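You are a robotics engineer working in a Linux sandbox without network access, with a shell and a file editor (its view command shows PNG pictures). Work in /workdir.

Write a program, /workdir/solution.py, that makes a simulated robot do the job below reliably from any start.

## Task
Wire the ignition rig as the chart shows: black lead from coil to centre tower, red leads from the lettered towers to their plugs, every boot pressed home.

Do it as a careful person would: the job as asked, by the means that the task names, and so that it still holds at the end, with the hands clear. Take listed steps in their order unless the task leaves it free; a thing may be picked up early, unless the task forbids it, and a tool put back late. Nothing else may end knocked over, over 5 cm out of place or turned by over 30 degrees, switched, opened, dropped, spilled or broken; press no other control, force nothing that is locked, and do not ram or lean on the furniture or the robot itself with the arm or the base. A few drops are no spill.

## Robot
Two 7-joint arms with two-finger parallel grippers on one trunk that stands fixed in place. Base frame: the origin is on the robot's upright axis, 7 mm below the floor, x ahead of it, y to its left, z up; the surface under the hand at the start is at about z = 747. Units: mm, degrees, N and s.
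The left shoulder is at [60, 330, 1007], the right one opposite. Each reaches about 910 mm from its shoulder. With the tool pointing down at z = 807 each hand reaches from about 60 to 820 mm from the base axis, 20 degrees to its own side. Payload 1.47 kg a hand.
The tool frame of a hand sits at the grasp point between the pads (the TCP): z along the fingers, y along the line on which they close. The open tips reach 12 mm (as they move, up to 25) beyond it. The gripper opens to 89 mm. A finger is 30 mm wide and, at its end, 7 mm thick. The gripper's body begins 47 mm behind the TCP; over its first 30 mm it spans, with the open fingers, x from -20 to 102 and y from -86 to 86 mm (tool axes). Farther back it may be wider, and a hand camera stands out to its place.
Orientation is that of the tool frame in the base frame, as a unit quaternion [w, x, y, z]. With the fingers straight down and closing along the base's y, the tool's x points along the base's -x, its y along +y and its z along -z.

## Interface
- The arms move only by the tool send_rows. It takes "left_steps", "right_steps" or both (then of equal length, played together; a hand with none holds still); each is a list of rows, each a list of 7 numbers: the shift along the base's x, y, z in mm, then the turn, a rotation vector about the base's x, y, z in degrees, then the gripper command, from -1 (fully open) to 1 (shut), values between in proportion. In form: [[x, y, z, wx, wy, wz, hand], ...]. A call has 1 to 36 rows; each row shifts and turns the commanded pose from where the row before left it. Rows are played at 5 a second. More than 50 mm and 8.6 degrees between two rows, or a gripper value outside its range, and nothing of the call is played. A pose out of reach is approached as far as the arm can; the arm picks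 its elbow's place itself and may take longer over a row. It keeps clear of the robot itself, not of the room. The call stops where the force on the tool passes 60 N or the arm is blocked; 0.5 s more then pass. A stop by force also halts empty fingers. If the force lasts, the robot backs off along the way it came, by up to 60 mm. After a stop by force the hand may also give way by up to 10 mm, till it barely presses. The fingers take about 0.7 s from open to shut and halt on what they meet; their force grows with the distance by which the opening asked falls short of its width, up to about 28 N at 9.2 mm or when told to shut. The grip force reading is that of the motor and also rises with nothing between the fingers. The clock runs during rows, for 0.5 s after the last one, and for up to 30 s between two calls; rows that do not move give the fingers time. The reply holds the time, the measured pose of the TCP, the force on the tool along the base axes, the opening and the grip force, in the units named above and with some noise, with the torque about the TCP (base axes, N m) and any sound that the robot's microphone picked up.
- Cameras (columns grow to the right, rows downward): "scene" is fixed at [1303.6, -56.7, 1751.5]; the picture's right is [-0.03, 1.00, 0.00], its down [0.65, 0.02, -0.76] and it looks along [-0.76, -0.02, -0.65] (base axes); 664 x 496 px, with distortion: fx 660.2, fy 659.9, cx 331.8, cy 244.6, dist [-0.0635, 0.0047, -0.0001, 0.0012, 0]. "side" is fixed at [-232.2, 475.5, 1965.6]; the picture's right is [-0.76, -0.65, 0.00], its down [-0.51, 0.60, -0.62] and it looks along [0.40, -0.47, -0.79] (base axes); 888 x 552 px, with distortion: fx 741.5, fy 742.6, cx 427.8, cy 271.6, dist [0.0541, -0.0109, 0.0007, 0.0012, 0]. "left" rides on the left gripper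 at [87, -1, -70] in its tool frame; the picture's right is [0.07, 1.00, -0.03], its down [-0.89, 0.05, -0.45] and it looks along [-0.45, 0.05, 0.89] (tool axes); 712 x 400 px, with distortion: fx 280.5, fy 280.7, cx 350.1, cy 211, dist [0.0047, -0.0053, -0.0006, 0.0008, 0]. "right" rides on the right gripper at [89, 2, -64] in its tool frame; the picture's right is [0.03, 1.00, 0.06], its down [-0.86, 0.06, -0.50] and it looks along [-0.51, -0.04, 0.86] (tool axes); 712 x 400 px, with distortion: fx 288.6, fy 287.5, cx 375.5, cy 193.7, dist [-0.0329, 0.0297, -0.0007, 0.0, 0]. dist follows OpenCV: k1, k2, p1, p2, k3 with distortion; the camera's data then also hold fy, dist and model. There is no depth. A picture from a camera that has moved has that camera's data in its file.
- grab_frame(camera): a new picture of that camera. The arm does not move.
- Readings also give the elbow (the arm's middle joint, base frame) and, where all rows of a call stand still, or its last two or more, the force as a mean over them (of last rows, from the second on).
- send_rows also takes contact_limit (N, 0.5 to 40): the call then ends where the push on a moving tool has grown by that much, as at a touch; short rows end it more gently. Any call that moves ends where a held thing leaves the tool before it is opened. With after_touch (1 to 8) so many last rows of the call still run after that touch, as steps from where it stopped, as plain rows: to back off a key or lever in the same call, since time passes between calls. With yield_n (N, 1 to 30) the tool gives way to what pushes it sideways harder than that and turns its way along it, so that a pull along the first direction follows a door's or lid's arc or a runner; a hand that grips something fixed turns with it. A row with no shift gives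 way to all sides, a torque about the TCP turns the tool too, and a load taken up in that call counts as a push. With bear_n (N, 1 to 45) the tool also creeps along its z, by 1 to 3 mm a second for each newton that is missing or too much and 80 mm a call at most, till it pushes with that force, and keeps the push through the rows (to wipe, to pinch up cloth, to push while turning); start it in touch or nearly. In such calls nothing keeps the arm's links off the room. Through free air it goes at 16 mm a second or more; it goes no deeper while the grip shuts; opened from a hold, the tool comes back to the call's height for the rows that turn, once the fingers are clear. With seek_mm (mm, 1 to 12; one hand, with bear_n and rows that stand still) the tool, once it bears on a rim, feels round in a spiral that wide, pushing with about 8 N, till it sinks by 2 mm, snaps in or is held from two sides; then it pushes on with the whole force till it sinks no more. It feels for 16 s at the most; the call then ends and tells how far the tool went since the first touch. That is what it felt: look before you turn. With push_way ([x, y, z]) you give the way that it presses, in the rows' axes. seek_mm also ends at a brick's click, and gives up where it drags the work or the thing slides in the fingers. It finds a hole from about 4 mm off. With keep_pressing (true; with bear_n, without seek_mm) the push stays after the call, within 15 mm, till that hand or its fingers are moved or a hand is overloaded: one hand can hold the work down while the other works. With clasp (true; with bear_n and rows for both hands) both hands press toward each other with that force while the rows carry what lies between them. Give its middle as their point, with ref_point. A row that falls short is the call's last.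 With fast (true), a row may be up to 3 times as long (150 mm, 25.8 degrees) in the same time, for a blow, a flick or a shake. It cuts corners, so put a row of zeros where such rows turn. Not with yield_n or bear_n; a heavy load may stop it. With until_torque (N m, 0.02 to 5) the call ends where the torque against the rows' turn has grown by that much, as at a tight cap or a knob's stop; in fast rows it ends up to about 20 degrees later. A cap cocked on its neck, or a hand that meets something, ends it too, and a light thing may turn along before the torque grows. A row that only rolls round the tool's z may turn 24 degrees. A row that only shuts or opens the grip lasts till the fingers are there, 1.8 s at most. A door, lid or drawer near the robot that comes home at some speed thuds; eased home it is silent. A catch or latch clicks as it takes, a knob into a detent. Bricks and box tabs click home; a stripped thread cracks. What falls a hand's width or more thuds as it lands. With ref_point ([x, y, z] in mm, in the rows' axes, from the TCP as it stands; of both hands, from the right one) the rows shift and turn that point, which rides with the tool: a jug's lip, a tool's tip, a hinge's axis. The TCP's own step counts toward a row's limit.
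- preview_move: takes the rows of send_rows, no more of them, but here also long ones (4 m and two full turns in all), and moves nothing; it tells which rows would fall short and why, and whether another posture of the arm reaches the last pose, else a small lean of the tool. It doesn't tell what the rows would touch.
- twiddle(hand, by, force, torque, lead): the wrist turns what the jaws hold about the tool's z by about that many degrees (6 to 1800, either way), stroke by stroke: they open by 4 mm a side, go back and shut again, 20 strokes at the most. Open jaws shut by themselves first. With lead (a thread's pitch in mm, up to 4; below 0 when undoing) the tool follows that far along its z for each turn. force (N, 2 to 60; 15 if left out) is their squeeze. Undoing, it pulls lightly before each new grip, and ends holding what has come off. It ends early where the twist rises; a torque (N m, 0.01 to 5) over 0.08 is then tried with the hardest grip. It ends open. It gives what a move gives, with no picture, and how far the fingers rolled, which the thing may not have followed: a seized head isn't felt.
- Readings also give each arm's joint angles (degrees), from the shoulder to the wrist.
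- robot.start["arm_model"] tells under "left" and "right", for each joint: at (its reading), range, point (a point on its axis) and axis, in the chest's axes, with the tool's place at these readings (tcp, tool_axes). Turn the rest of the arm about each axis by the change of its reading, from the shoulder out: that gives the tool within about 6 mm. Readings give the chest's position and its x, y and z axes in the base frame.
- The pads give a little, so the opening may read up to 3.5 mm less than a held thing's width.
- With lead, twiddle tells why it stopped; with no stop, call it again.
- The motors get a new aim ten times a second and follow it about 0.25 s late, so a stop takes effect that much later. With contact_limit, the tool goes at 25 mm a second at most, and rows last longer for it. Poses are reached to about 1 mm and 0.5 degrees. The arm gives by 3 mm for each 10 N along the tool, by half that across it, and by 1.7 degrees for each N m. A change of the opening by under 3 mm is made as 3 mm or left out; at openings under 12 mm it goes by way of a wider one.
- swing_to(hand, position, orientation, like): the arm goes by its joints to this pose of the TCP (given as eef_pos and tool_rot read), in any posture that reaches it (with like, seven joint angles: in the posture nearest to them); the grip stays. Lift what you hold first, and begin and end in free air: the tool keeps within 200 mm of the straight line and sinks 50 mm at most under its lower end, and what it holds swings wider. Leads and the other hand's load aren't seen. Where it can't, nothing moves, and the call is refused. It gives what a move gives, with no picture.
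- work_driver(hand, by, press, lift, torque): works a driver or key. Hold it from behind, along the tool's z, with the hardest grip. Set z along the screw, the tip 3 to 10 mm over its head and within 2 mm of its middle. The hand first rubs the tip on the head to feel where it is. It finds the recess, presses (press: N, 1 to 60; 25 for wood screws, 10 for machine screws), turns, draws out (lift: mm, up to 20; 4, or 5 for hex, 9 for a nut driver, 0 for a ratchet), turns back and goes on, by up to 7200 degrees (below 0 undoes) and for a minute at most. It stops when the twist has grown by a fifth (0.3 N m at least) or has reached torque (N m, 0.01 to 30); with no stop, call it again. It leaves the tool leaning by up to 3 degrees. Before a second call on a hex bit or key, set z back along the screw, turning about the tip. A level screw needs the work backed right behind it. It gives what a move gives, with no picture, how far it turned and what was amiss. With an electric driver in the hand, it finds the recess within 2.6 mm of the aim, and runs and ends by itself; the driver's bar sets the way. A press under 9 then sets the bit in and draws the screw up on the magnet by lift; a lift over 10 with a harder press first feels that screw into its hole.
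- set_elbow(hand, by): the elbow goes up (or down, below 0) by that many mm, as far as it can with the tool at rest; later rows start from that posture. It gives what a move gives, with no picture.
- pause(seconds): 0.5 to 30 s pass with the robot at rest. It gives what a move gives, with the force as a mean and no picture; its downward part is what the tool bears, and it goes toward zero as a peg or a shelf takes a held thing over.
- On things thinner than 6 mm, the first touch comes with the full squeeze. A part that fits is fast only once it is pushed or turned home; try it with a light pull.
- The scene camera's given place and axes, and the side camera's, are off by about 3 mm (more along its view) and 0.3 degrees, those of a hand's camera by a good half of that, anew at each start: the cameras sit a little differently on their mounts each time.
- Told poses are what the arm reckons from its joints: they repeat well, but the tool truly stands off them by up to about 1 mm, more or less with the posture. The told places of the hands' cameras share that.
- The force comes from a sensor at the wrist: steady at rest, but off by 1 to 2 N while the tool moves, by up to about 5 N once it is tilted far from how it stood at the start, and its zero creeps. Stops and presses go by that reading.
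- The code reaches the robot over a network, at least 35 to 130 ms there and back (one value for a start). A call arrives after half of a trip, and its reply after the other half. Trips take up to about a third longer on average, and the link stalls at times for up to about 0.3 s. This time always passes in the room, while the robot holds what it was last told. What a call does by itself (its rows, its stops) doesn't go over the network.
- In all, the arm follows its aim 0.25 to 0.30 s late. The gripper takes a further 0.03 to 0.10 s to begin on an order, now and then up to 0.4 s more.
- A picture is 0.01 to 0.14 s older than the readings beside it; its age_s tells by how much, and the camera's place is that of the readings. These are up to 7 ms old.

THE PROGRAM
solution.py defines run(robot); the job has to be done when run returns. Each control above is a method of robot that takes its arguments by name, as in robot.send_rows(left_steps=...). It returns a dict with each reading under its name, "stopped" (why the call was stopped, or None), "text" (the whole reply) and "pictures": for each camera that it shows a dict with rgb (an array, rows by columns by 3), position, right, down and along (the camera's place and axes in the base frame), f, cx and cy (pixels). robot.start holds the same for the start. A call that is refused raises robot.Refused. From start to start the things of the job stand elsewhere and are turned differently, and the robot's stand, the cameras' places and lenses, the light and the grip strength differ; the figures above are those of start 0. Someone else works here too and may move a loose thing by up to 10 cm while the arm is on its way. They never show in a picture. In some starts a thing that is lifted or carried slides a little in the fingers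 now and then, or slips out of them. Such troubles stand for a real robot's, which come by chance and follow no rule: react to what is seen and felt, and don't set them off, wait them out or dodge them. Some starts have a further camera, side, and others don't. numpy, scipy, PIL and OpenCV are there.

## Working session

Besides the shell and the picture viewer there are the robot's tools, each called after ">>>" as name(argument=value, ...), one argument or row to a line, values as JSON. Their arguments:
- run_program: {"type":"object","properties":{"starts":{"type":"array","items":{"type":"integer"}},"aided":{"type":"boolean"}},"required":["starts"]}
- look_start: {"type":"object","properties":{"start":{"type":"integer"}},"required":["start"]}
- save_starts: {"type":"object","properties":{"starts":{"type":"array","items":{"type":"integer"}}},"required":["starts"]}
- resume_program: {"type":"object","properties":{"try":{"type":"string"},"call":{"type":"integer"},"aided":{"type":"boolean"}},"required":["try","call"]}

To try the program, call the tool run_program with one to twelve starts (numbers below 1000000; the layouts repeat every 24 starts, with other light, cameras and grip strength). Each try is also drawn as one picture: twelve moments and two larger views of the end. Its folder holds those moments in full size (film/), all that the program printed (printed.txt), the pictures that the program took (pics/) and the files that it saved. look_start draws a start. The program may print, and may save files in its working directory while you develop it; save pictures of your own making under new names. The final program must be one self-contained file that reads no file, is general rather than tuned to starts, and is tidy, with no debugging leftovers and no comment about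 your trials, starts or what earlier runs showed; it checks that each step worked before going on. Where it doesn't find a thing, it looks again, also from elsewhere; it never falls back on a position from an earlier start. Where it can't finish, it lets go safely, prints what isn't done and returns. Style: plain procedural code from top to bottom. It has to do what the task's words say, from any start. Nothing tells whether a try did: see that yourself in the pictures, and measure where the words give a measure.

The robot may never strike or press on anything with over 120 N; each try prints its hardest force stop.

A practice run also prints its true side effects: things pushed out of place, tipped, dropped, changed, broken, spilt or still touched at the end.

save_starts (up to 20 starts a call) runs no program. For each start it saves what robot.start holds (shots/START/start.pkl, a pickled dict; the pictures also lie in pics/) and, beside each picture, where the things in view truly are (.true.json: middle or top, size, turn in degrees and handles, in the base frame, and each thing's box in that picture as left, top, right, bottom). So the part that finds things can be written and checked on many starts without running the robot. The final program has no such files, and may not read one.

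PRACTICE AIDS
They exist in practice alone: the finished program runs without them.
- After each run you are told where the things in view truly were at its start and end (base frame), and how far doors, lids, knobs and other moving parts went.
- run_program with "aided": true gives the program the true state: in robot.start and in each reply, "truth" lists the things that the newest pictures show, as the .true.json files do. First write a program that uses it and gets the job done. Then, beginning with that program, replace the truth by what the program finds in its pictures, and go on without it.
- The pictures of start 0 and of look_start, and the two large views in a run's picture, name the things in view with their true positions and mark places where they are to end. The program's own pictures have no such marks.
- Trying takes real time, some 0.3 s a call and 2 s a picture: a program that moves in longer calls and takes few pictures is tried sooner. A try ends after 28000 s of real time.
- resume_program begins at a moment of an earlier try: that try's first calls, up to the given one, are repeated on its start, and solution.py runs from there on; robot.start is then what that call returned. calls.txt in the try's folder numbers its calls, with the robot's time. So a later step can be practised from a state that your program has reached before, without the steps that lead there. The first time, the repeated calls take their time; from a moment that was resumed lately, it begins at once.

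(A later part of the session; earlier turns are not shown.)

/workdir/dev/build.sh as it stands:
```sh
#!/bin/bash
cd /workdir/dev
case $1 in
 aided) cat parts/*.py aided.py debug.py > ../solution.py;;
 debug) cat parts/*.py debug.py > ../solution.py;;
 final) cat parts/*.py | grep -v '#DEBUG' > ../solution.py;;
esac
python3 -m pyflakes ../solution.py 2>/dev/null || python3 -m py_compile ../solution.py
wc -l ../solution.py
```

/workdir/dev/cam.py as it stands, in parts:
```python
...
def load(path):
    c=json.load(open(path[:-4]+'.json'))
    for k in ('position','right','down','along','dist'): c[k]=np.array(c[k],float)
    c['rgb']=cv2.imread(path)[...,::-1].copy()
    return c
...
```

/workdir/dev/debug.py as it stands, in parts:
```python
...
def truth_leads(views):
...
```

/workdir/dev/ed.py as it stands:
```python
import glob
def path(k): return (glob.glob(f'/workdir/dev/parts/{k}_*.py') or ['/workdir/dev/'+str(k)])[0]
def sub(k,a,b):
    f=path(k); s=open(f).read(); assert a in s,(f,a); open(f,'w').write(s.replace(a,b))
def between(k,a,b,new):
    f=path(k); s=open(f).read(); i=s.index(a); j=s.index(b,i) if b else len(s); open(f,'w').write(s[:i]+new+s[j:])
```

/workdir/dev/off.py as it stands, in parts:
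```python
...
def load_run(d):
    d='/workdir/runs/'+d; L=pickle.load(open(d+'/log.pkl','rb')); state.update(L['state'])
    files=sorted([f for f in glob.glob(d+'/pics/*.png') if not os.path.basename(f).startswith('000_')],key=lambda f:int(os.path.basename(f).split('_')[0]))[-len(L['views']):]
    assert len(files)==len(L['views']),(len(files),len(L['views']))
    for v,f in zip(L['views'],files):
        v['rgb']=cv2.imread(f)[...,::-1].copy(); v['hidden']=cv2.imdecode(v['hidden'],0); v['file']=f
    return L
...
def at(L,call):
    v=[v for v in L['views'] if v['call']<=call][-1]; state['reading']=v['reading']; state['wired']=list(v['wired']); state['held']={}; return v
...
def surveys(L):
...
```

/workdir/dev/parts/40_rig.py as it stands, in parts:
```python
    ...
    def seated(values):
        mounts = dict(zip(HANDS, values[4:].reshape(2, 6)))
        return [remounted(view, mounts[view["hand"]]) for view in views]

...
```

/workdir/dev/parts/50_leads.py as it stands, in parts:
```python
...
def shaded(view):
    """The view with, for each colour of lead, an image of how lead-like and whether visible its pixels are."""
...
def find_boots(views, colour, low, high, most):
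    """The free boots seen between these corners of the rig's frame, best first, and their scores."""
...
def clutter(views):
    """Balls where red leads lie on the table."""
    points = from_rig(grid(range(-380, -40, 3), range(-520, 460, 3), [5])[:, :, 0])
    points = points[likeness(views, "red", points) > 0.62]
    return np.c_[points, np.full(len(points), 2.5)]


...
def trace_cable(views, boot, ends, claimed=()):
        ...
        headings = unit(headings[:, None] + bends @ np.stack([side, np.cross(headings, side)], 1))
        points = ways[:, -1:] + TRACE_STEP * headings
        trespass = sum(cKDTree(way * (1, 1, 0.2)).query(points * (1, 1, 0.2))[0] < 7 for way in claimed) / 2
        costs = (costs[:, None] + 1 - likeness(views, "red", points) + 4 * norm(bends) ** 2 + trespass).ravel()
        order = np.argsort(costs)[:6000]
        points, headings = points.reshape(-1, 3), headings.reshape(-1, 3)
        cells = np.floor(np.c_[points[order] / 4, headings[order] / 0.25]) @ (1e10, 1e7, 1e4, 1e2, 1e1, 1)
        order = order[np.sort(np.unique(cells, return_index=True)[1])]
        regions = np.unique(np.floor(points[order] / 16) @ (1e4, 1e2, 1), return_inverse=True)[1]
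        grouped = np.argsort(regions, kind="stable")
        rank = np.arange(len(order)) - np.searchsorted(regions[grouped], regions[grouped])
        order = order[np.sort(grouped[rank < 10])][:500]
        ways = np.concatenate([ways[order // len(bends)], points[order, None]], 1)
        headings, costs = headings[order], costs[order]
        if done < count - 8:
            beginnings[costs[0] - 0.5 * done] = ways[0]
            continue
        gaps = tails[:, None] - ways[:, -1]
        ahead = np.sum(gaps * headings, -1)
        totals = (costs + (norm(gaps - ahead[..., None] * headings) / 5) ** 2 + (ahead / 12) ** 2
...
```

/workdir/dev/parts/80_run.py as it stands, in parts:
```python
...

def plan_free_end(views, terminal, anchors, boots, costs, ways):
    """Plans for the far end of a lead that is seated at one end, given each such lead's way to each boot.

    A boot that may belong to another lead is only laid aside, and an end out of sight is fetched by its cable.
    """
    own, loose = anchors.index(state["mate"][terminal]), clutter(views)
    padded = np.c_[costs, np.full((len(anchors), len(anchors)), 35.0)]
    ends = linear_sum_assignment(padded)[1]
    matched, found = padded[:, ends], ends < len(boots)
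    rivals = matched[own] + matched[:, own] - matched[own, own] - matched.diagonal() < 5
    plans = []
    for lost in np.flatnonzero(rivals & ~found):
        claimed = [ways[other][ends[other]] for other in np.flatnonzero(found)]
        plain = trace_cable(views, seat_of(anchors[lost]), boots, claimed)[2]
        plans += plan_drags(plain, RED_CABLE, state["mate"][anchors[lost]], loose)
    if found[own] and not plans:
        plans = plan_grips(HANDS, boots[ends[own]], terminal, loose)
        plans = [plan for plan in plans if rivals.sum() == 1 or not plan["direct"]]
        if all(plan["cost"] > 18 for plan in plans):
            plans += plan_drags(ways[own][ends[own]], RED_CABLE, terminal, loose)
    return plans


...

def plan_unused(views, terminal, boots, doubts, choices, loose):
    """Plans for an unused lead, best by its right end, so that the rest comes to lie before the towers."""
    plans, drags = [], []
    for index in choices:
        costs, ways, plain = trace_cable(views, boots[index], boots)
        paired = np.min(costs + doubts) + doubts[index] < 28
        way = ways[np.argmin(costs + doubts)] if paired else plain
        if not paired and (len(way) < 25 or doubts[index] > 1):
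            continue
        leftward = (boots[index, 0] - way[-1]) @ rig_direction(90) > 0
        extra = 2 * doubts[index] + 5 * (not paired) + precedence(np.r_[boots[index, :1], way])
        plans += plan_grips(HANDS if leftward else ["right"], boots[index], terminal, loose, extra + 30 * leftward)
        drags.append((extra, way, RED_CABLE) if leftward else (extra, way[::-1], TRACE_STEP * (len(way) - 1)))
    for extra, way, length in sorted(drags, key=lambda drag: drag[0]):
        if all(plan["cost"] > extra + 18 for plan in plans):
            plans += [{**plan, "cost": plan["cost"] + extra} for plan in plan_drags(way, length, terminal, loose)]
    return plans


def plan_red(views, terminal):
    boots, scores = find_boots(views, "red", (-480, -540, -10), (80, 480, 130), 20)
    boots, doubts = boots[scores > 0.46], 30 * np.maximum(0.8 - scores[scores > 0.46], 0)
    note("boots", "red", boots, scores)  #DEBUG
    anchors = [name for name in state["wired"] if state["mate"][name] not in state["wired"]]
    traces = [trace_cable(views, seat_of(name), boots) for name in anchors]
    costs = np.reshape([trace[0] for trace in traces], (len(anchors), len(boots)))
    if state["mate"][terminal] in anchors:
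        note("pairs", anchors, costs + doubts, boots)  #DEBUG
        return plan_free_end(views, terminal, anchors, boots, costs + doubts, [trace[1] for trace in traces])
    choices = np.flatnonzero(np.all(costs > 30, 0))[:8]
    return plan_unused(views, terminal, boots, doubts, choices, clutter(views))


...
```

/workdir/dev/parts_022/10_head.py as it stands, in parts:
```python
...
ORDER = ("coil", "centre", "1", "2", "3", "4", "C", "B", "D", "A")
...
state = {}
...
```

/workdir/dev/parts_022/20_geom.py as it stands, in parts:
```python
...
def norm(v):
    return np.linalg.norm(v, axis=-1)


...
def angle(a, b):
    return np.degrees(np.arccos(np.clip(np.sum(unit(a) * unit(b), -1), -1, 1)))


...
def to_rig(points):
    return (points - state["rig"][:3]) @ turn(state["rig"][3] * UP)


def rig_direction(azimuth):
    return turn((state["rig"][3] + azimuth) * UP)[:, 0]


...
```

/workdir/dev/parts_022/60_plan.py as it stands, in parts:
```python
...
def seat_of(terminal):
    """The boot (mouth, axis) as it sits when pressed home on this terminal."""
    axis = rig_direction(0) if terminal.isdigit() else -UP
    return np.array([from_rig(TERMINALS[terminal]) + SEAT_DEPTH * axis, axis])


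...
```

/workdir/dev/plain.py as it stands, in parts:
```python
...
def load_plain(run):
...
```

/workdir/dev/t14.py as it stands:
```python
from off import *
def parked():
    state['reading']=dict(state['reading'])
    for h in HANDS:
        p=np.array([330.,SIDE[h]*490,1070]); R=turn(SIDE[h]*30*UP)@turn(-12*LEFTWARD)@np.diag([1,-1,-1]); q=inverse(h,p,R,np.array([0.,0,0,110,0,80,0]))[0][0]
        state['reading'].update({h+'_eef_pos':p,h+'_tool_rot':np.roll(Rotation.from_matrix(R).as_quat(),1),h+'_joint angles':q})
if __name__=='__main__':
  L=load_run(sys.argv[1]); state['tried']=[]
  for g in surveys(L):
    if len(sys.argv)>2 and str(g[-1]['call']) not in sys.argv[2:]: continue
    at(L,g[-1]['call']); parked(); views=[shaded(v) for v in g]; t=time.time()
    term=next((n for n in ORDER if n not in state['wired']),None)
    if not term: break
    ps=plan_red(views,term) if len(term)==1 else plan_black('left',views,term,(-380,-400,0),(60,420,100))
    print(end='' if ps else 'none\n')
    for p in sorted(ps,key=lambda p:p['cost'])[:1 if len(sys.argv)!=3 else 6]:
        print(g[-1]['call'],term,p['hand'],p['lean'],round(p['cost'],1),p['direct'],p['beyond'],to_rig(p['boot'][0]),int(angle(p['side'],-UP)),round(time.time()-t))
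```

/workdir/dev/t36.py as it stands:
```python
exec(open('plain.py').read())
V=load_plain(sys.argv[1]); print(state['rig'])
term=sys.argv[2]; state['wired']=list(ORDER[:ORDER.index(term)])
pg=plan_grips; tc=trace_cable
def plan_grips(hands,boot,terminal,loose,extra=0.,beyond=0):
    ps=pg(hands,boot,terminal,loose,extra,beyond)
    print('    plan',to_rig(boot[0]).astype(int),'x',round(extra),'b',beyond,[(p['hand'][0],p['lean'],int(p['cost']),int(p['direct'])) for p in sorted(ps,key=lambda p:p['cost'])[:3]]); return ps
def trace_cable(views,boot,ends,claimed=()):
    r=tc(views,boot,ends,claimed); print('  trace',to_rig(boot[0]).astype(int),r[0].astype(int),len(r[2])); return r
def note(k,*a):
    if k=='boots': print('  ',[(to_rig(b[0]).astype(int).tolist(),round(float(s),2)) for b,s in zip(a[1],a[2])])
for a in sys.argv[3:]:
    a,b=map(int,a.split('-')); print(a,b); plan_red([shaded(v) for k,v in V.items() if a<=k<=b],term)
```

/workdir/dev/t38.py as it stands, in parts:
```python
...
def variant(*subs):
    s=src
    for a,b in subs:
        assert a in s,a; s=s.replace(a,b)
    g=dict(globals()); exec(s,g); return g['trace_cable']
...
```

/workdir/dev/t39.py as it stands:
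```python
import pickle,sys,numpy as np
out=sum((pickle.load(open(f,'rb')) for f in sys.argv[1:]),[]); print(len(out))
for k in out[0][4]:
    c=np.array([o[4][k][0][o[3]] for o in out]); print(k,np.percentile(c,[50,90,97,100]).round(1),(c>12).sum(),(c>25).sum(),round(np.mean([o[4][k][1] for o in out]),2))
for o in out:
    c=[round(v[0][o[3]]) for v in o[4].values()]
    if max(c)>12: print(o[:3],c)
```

```bash
cd /workdir/dev; python3 - <<'E'
s=open('t38.py').read()
i=s.index("VAR={"); j=s.index("out=[]")
s=s[:i]+'''def V_(r,n,m,big=6000): return variant(('points[order] / 16',f'points[order] / {r}'),('rank < 10',f'rank < {n}'),('[:500]',f'[:{m}]'),('[:6000]',f'[:{big}]'),('(1e4, 1e2, 1)','(1e6, 1e3, 1)'))
VAR={'old':variant(),'8/6/700':V_(8,6,700),'8/8/1200':V_(8,8,1200,14000),'8/12/1500':V_(8,12,1500,20000)}
if sys.argv[1]=='x':
    V=load_plain('023_start4811'); state['wired']=list(ORDER[:5])
    views=[shaded(v) for k,v in V.items() if 361<=k<=373]
    boots,scores=find_boots(views,'red',(-480,-540,-10),(80,480,130),20)
    for k,f in VAR.items(): print(k,[f(views,seat_of(n),boots[:4])[0] for n in '123'])
    sys.exit()
'''+s[j:]
open('t38.py','w').write(s)
E
export OMP_NUM_THREADS=1 OPENBLAS_NUM_THREADS=1; python3 t38.py x
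(python3 t38.py /tmp/b1.pkl $(ls ../runs | grep -E '^022|017_start25') &  python3 t38.py /tmp/b2.pkl $(ls ../runs | grep -E '^021|017_start26'); wait); python3 t39.py /tmp/b1.pkl /tmp/b2.pkl
```

```text
old [array([ 5., 99., 99., 99.]), array([10. , 31.7, 39.4, 99. ]), array([87.5,  5.2, 47.1, 99. ])]
8/6/700 [array([ 5.2, 37.3, 11.5, 99. ]), array([99. , 31.3,  5. , 99. ]), array([99. ,  5.4, 39. , 99. ])]
8/8/1200 [array([ 5.1, 40.9,  7.6, 99. ]), array([10. , 18.4,  5. , 99. ]), array([99. ,  5.1, 39.7, 99. ])]
8/12/1500 [array([ 5.1, 37. ,  6.2, 99. ]), array([10. , 27.3,  5.3, 99. ]), array([99. ,  5.2, 36.2, 99. ])]
401
old [ 5.7  7.1 11.  99. ] 10 2 0.24
8/6/700 [ 5.5  6.7  7.9 14.3] 3 0 0.3
8/8/1200 [ 5.4  6.6  8.2 14.4] 2 0 0.65
8/12/1500 [ 5.4  6.6  8.1 13.7] 2 0 0.86
('017_start250', 424, '1') [15, 6, 6, 6]
('017_start257', 297, '2') [15, 5, 5, 5]
('017_start257', 347, '2') [15, 5, 5, 5]
('022_start2400', 258, '2') [13, 14, 14, 13]
('022_start2400', 352, '2') [12, 14, 14, 14]
('022_start2413', 355, '1') [99, 6, 6, 6]
('022_start2413', 398, '1') [99, 7, 6, 6]
('021_start1023', 248, '2') [17, 5, 5, 5]
```

```bash
cd /workdir/dev; python3 - <<'E'
from ed import *
sub(50,'[:6000]','[:14000]')
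sub(50,'np.floor(points[order] / 16) @ (1e4, 1e2, 1)','np.floor(points[order] / 8) @ (1e6, 1e3, 1)')
sub(50,'grouped[rank < 10])][:500]','grouped[rank < 8])][:1200]')
sub(80,'''def plan_free_end(''','''def match_ends(costs):
    """The index of each seated lead's far boot, past the last where it is out of sight, and all their costs."""
    padded = np.c_[costs, np.full((len(costs), len(costs)), 35.0)]
    ends = linear_sum_assignment(padded)[1]
    return ends, padded[:, ends]


def plan_free_end(''')
sub(80,'''    padded = np.c_[costs, np.full((len(anchors), len(anchors)), 35.0)]
    ends = linear_sum_assignment(padded)[1]
    matched, found = padded[:, ends], ends < len(boots)
''','''    ends, matched = match_ends(costs)
    found = ends < len(boots)
''')
between(80,'def plan_unused(','        extra = 2 * doubts','''def plan_unused(views, terminal, boots, doubts, aloofness):
    """Plans for an unused lead, best by its right end, so that the rest comes to lie before the towers.

    A boot's aloofness is the cost of the best way to it from a lead that is already seated.
    """
    plans, drags, loose = [], [], clutter(views)
    for index in np.flatnonzero(aloofness > 12)[:8]:
        costs, ways, plain = trace_cable(views, boots[index], boots)
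        paired = np.min(costs + doubts) + doubts[index] < 28
        way = ways[np.argmin(costs + doubts)] if paired else plain
        leftward = (boots[index, 0] - way[-1]) @ rig_direction(90) > 0
        credible = paired or (len(way) >= 25 and doubts[index] < 6)
        if not credible or (leftward and aloofness[index] < (30 if paired else 60)):
            continue
''')
sub(80,'''    choices = np.flatnonzero(np.all(costs > 30, 0))[:8]
    return plan_unused(views, terminal, boots, doubts, choices, clutter(views))
''','''    spare = ~np.isin(range(len(boots)), match_ends(costs + doubts)[0])
    return plan_unused(views, terminal, boots, doubts, spare * costs.min(0, initial=99))
''')
E
cat > t40.py <<'E'
exec(open('plain.py').read())
ph=[];tr=[]
for run in sorted(os.listdir('../runs')):
    if not '017'<=run[:3]<='022' or not os.path.exists(f'../runs/{run}/log.pkl'): continue
    L=pickle.load(open(f'../runs/{run}/log.pkl','rb')); state.update(L['state'])
    for n in L['notes']:
        if n[0]=='boots' and n[2]=='red':
            T=[t for t in truth_leads(L['views'][n[1]-6:n[1]]) if t[0]=='red']
            if not T: continue
            for b,s in zip(n[3],n[4][n[4]>0.46]):
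                ok=any(norm(t[1][0]-b[0])<20 and angle(t[1][1],b[1])<40 for t in T)
                (tr if ok else ph).append(s)
                if not ok and s>0.58: print(run,L['views'][n[1]-1]['call'],to_rig(b[0]).astype(int),round(s,2))
print(np.histogram(ph,np.arange(.45,.95,.05))[0],np.histogram(tr,np.arange(.45,.95,.05))[0])
E
export OMP_NUM_THREADS=1 OPENBLAS_NUM_THREADS=1; python3 t40.py & python3 t36.py 023_start4811 4 361-373 397-412 > /tmp/o; wait; cat /tmp/o
```

```text
017_start260 407 [-291   50    7] 0.58
021_start1021 162 [-28 144  15] 0.61
021_start1021 208 [-27 146  15] 0.61
021_start1021 254 [-28 144  15] 0.62
021_start1021 380 [ -38 -124   52] 0.72
021_start1021 380 [ -37 -180   52] 0.69
021_start1021 380 [-29 144  17] 0.61
021_start1021 400 [-28 144  15] 0.62
021_start1021 446 [ -39 -180   51] 0.68
021_start1021 466 [ -40 -180   51] 0.63
021_start1021 486 [ -38 -124   50] 0.73
021_start1021 486 [ -36 -181   53] 0.73
021_start1021 506 [ -38 -125   51] 0.71
021_start1021 506 [ -42 -180   50] 0.63
021_start1021 526 [ -37 -125   51] 0.72
021_start1021 570 [ -37 -181   49] 0.7
021_start1024 272 [ -38 -126   53] 0.7
021_start1024 396 [-223 -101    6] 0.59
021_start1024 514 [ -36 -179   49] 0.66
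021_start1024 619 [ -38 -180   49] 0.63
021_start1029 209 [ -46 -126   51] 0.64
021_start1029 254 [ -43 -126   51] 0.64
021_start1029 301 [ -46 -127   51] 0.63
021_start1029 321 [ -43 -126   52] 0.64
021_start1029 340 [ -47 -181   51] 0.64
021_start1029 340 [ -49 -126   50] 0.63
021_start1029 376 [ -40 -127   52] 0.69
021_start1029 376 [ -45 -181   50] 0.62
021_start1029 396 [ -41 -126   51] 0.63
021_start1029 440 [ -47 -181   49] 0.63
021_start1029 487 [ -47 -126   49] 0.68
021_start1029 487 [ -45 -181   48] 0.66
021_start1029 507 [ -42 -126   51] 0.65
021_start1029 507 [ -39 -181   49] 0.64
021_start1029 527 [ -44 -126   51] 0.71
021_start1029 527 [ -47 -181   47] 0.64
021_start1029 546 [ -40 -127   51] 0.71
021_start1029 546 [ -43 -181   48] 0.66
021_start1029 566 [ -36 -127   52] 0.67
021_start1029 566 [ -39 -181   50] 0.65
021_start1029 656 [ -39 -126   51] 0.66
021_start1029 781 [ -39 -125   58] 0.58
021_start1029 781 [-225   19    7] 0.58
022_start2406 204 [-193 -185    6] 0.58
022_start2406 204 [-167   24    9] 0.58
022_start2413 161 [-28 141  15] 0.66
022_start2413 194 [-25 145  15] 0.63
022_start2413 229 [-28 141  14] 0.64
022_start2413 265 [-30 144  17] 0.6
022_start2420 209 [-241  -83    6] 0.58
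022_start2420 411 [-276    1    7] 0.58
[132 147  46  23  12   7   0   0   0] [ 16  45  28  48  77 137 203 351  99]
[598.9  50.9 748.    1.8]
361 373
   [([-286, 172, 9], 0.83), ([-184, 206, 9], 0.83), ([-112, 248, 9], 0.83), ([-157, -507, 7], 0.69), ([-191, -125, 27], 0.52)]
  trace [ -10 -124   51] [ 5 40  7 99 99] 43
  trace [ -11 -179   51] [10 18  5 99 99] 43
  trace [ -10 -234   51] [99  5 39 99 99] 43
  trace [-157 -507    7] [99 99 99 99 99] 43
    plan [-157 -507    7] x 25 b 0 [('r', 85, 29, 1), ('r', 70, 30, 1), ('r', 55, 33, 1)]
  trace [-191 -125   27] [99 99 99 99 99] 36
397 412
   [([-265, 295, 7], 0.85), ([-112, 247, 7], 0.82), ([-184, -505, 10], 0.76), ([-189, 204, 8], 0.69), ([-175, -78, 8], 0.51), ([-172, 118, 6], 0.48)]
  trace [ -10 -124   51] [ 5 39 99 78 99 99] 43
  trace [ -11 -179   51] [42  5 99 14 99 99] 43
  trace [ -10 -234   51] [99 29 99  5 99 74] 43
  trace [-184 -505   10] [99 99 99 99 99 52] 43
    plan [-184 -505   10] x 19 b 0 [('r', 85, 20, 1), ('r', 70, 21, 1), ('r', 55, 25, 1)]
  trace [-175  -78    8] [99 99 99 99 99 99] 43
  trace [-172  118    6] [99 99 54 99 99 99] 43
```

```bash
cd /workdir/dev; cat > t41.py <<'E'
exec(open('plain.py').read())
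# list every boot that plan_unused would offer, and flag those that are not an unused lead's boot
def plan_grips(hands,boot,terminal,loose,extra=0.,beyond=0): OFFER.append((boot,extra)); return []
def plan_drags(*a): return []
def clutter(v): return None
def find_boots(*a):
    boots,scores=N[3],np.array(N[4][:len(N[3])])
    for mouth, axis in map(seat_of, state["wired"]):
        offsets = boots[:, 0] - 20 * boots[:, 1] - mouth
        scores[norm(offsets - np.clip(offsets @ axis, -75, 0)[:, None] * axis) < 13] = 0
    return boots,scores
for run in sys.argv[1:]:
    try: L=load_run(run)
    except Exception: continue
    print('\n',run,end=' ')
    for g in surveys(L):
        at(L,g[-1]['call']); term=next((n for n in ORDER if n not in state['wired']),'')
        Ns=[n for n in L['notes'] if n[0]=='boots' and n[2]=='red' and n[1]==g[-1]['index']+1]
        if not term.isdigit() or not Ns: continue
        N=Ns[0]; OFFER=[]; plan_red([shaded(v) for v in g],term); T=[t for t in truth_leads(g) if t[0]=='red']
        print(f'{term}:{len(OFFER)}',end=' ')
        for b,x in OFFER:
            t=[t for t in T if norm(t[1][0]-b[0])<20 and angle(t[1][1],b[1])<40]
            if not t: print('PHANTOM',g[-1]['call'],to_rig(b[0]).astype(int),round(x),round(min(o[1] for o in OFFER)),end=' ')
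            elif any(norm(t[0][2]-seat_of(n)[0]+43*seat_of(n)[1]).min()<15 for n in state['wired']): print('ANCHORED',g[-1]['call'],round(x),round(min(o[1] for o in OFFER)),end=' ')
E
export OMP_NUM_THREADS=1 OPENBLAS_NUM_THREADS=1
(python3 t41.py $(ls ../runs | grep -E '^022|017_start25') >/tmp/o1 2>&1 &  python3 t41.py $(ls ../runs | grep -E '^021|017_start26') >/tmp/o2 2>&1; wait); cat /tmp/o1 /tmp/o2
```

```text
 017_start250 1:8 1:8 2:5 3:3 4:2 
 017_start251 1:8 2:5 3:4 4:2 
 017_start253 1:8 2:6 2:6 3:3 3:2 4:0 4:0 4:0 4:0 4:0 4:0 4:0 
 017_start254 1:8 2:5 3:3 4:2 
 017_start257 1:8 2:6 3:2 4:2 
 017_start259 1:8 2:5 3:4 PHANTOM 300 [-236  145    7] 65 22 4:1 
 022_start2400 1:8 2:5 3:2 4:2 
 022_start2401 1:8 2:5 3:4 4:1 
 022_start2404 1:8 2:4 3:3 4:2 
 022_start2406 1:8 1:8 2:5 3:2 4:1 
 022_start2413 1:8 1:8 1:8 1:8 2:5 3:5 PHANTOM 355 [-200  120    7] 63 15 4:2 
 022_start2420 1:8 2:6 PHANTOM 257 [-208  111    6] 59 20 3:2 4:1 
 022_start2421 1:8 2:5 3:3 4:2 4:1 
 017_start260 1:8 2:5 3:2 4:1 
 017_start261 
 017_start262 1:8 2:5 3:3 4:1 
 021_start1010 1:8 2:5 2:5 3:2 4:1 
 021_start1014 1:8 2:5 3:2 4:1 4:1 4:1 
 021_start1015 1:8 2:4 3:2 4:1 
 021_start1021 1:8 1:8 1:8 1:8 2:6 3:5 PHANTOM 380 [-29 144  17] 38 -7 3:5 PHANTOM 400 [-28 144  15] 37 -6 4:2 4:2 4:2 4:2 4:2 1:3 
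 021_start1023 1:8 2:7 PHANTOM 202 [-314 -407   26] 34 15 3:5 PHANTOM 248 [-237  115    6] 65 18 4:2 
 021_start1024 1:8 2:4 3:4 3:4 4:2 
 021_start1029 1:8 2:4 3:4 4:2 4:2 4:2 4:2 4:2 1:3 4:2 4:2 4:2 4:2 4:2 1:4 4:1 4:2 
```

```bash
cd /workdir/dev; python3 -c "
from ed import *
sub(80,'doubts[index] < 6','doubts[index] < 5')"; ./build.sh final; awk 'length>120{print FILENAME": "FNR": "length}' ../solution.py; python3 -c "print([(s,s%24) for s in (7200,7201,7202,7204,7206,7207,7211,7213,7215,7216,7221,7222)])"
```

```text
1346 ../solution.py
[(7200, 0), (7201, 1), (7202, 2), (7204, 4), (7206, 6), (7207, 7), (7211, 11), (7213, 13), (7215, 15), (7216, 16), (7221, 21), (7222, 22)]
```

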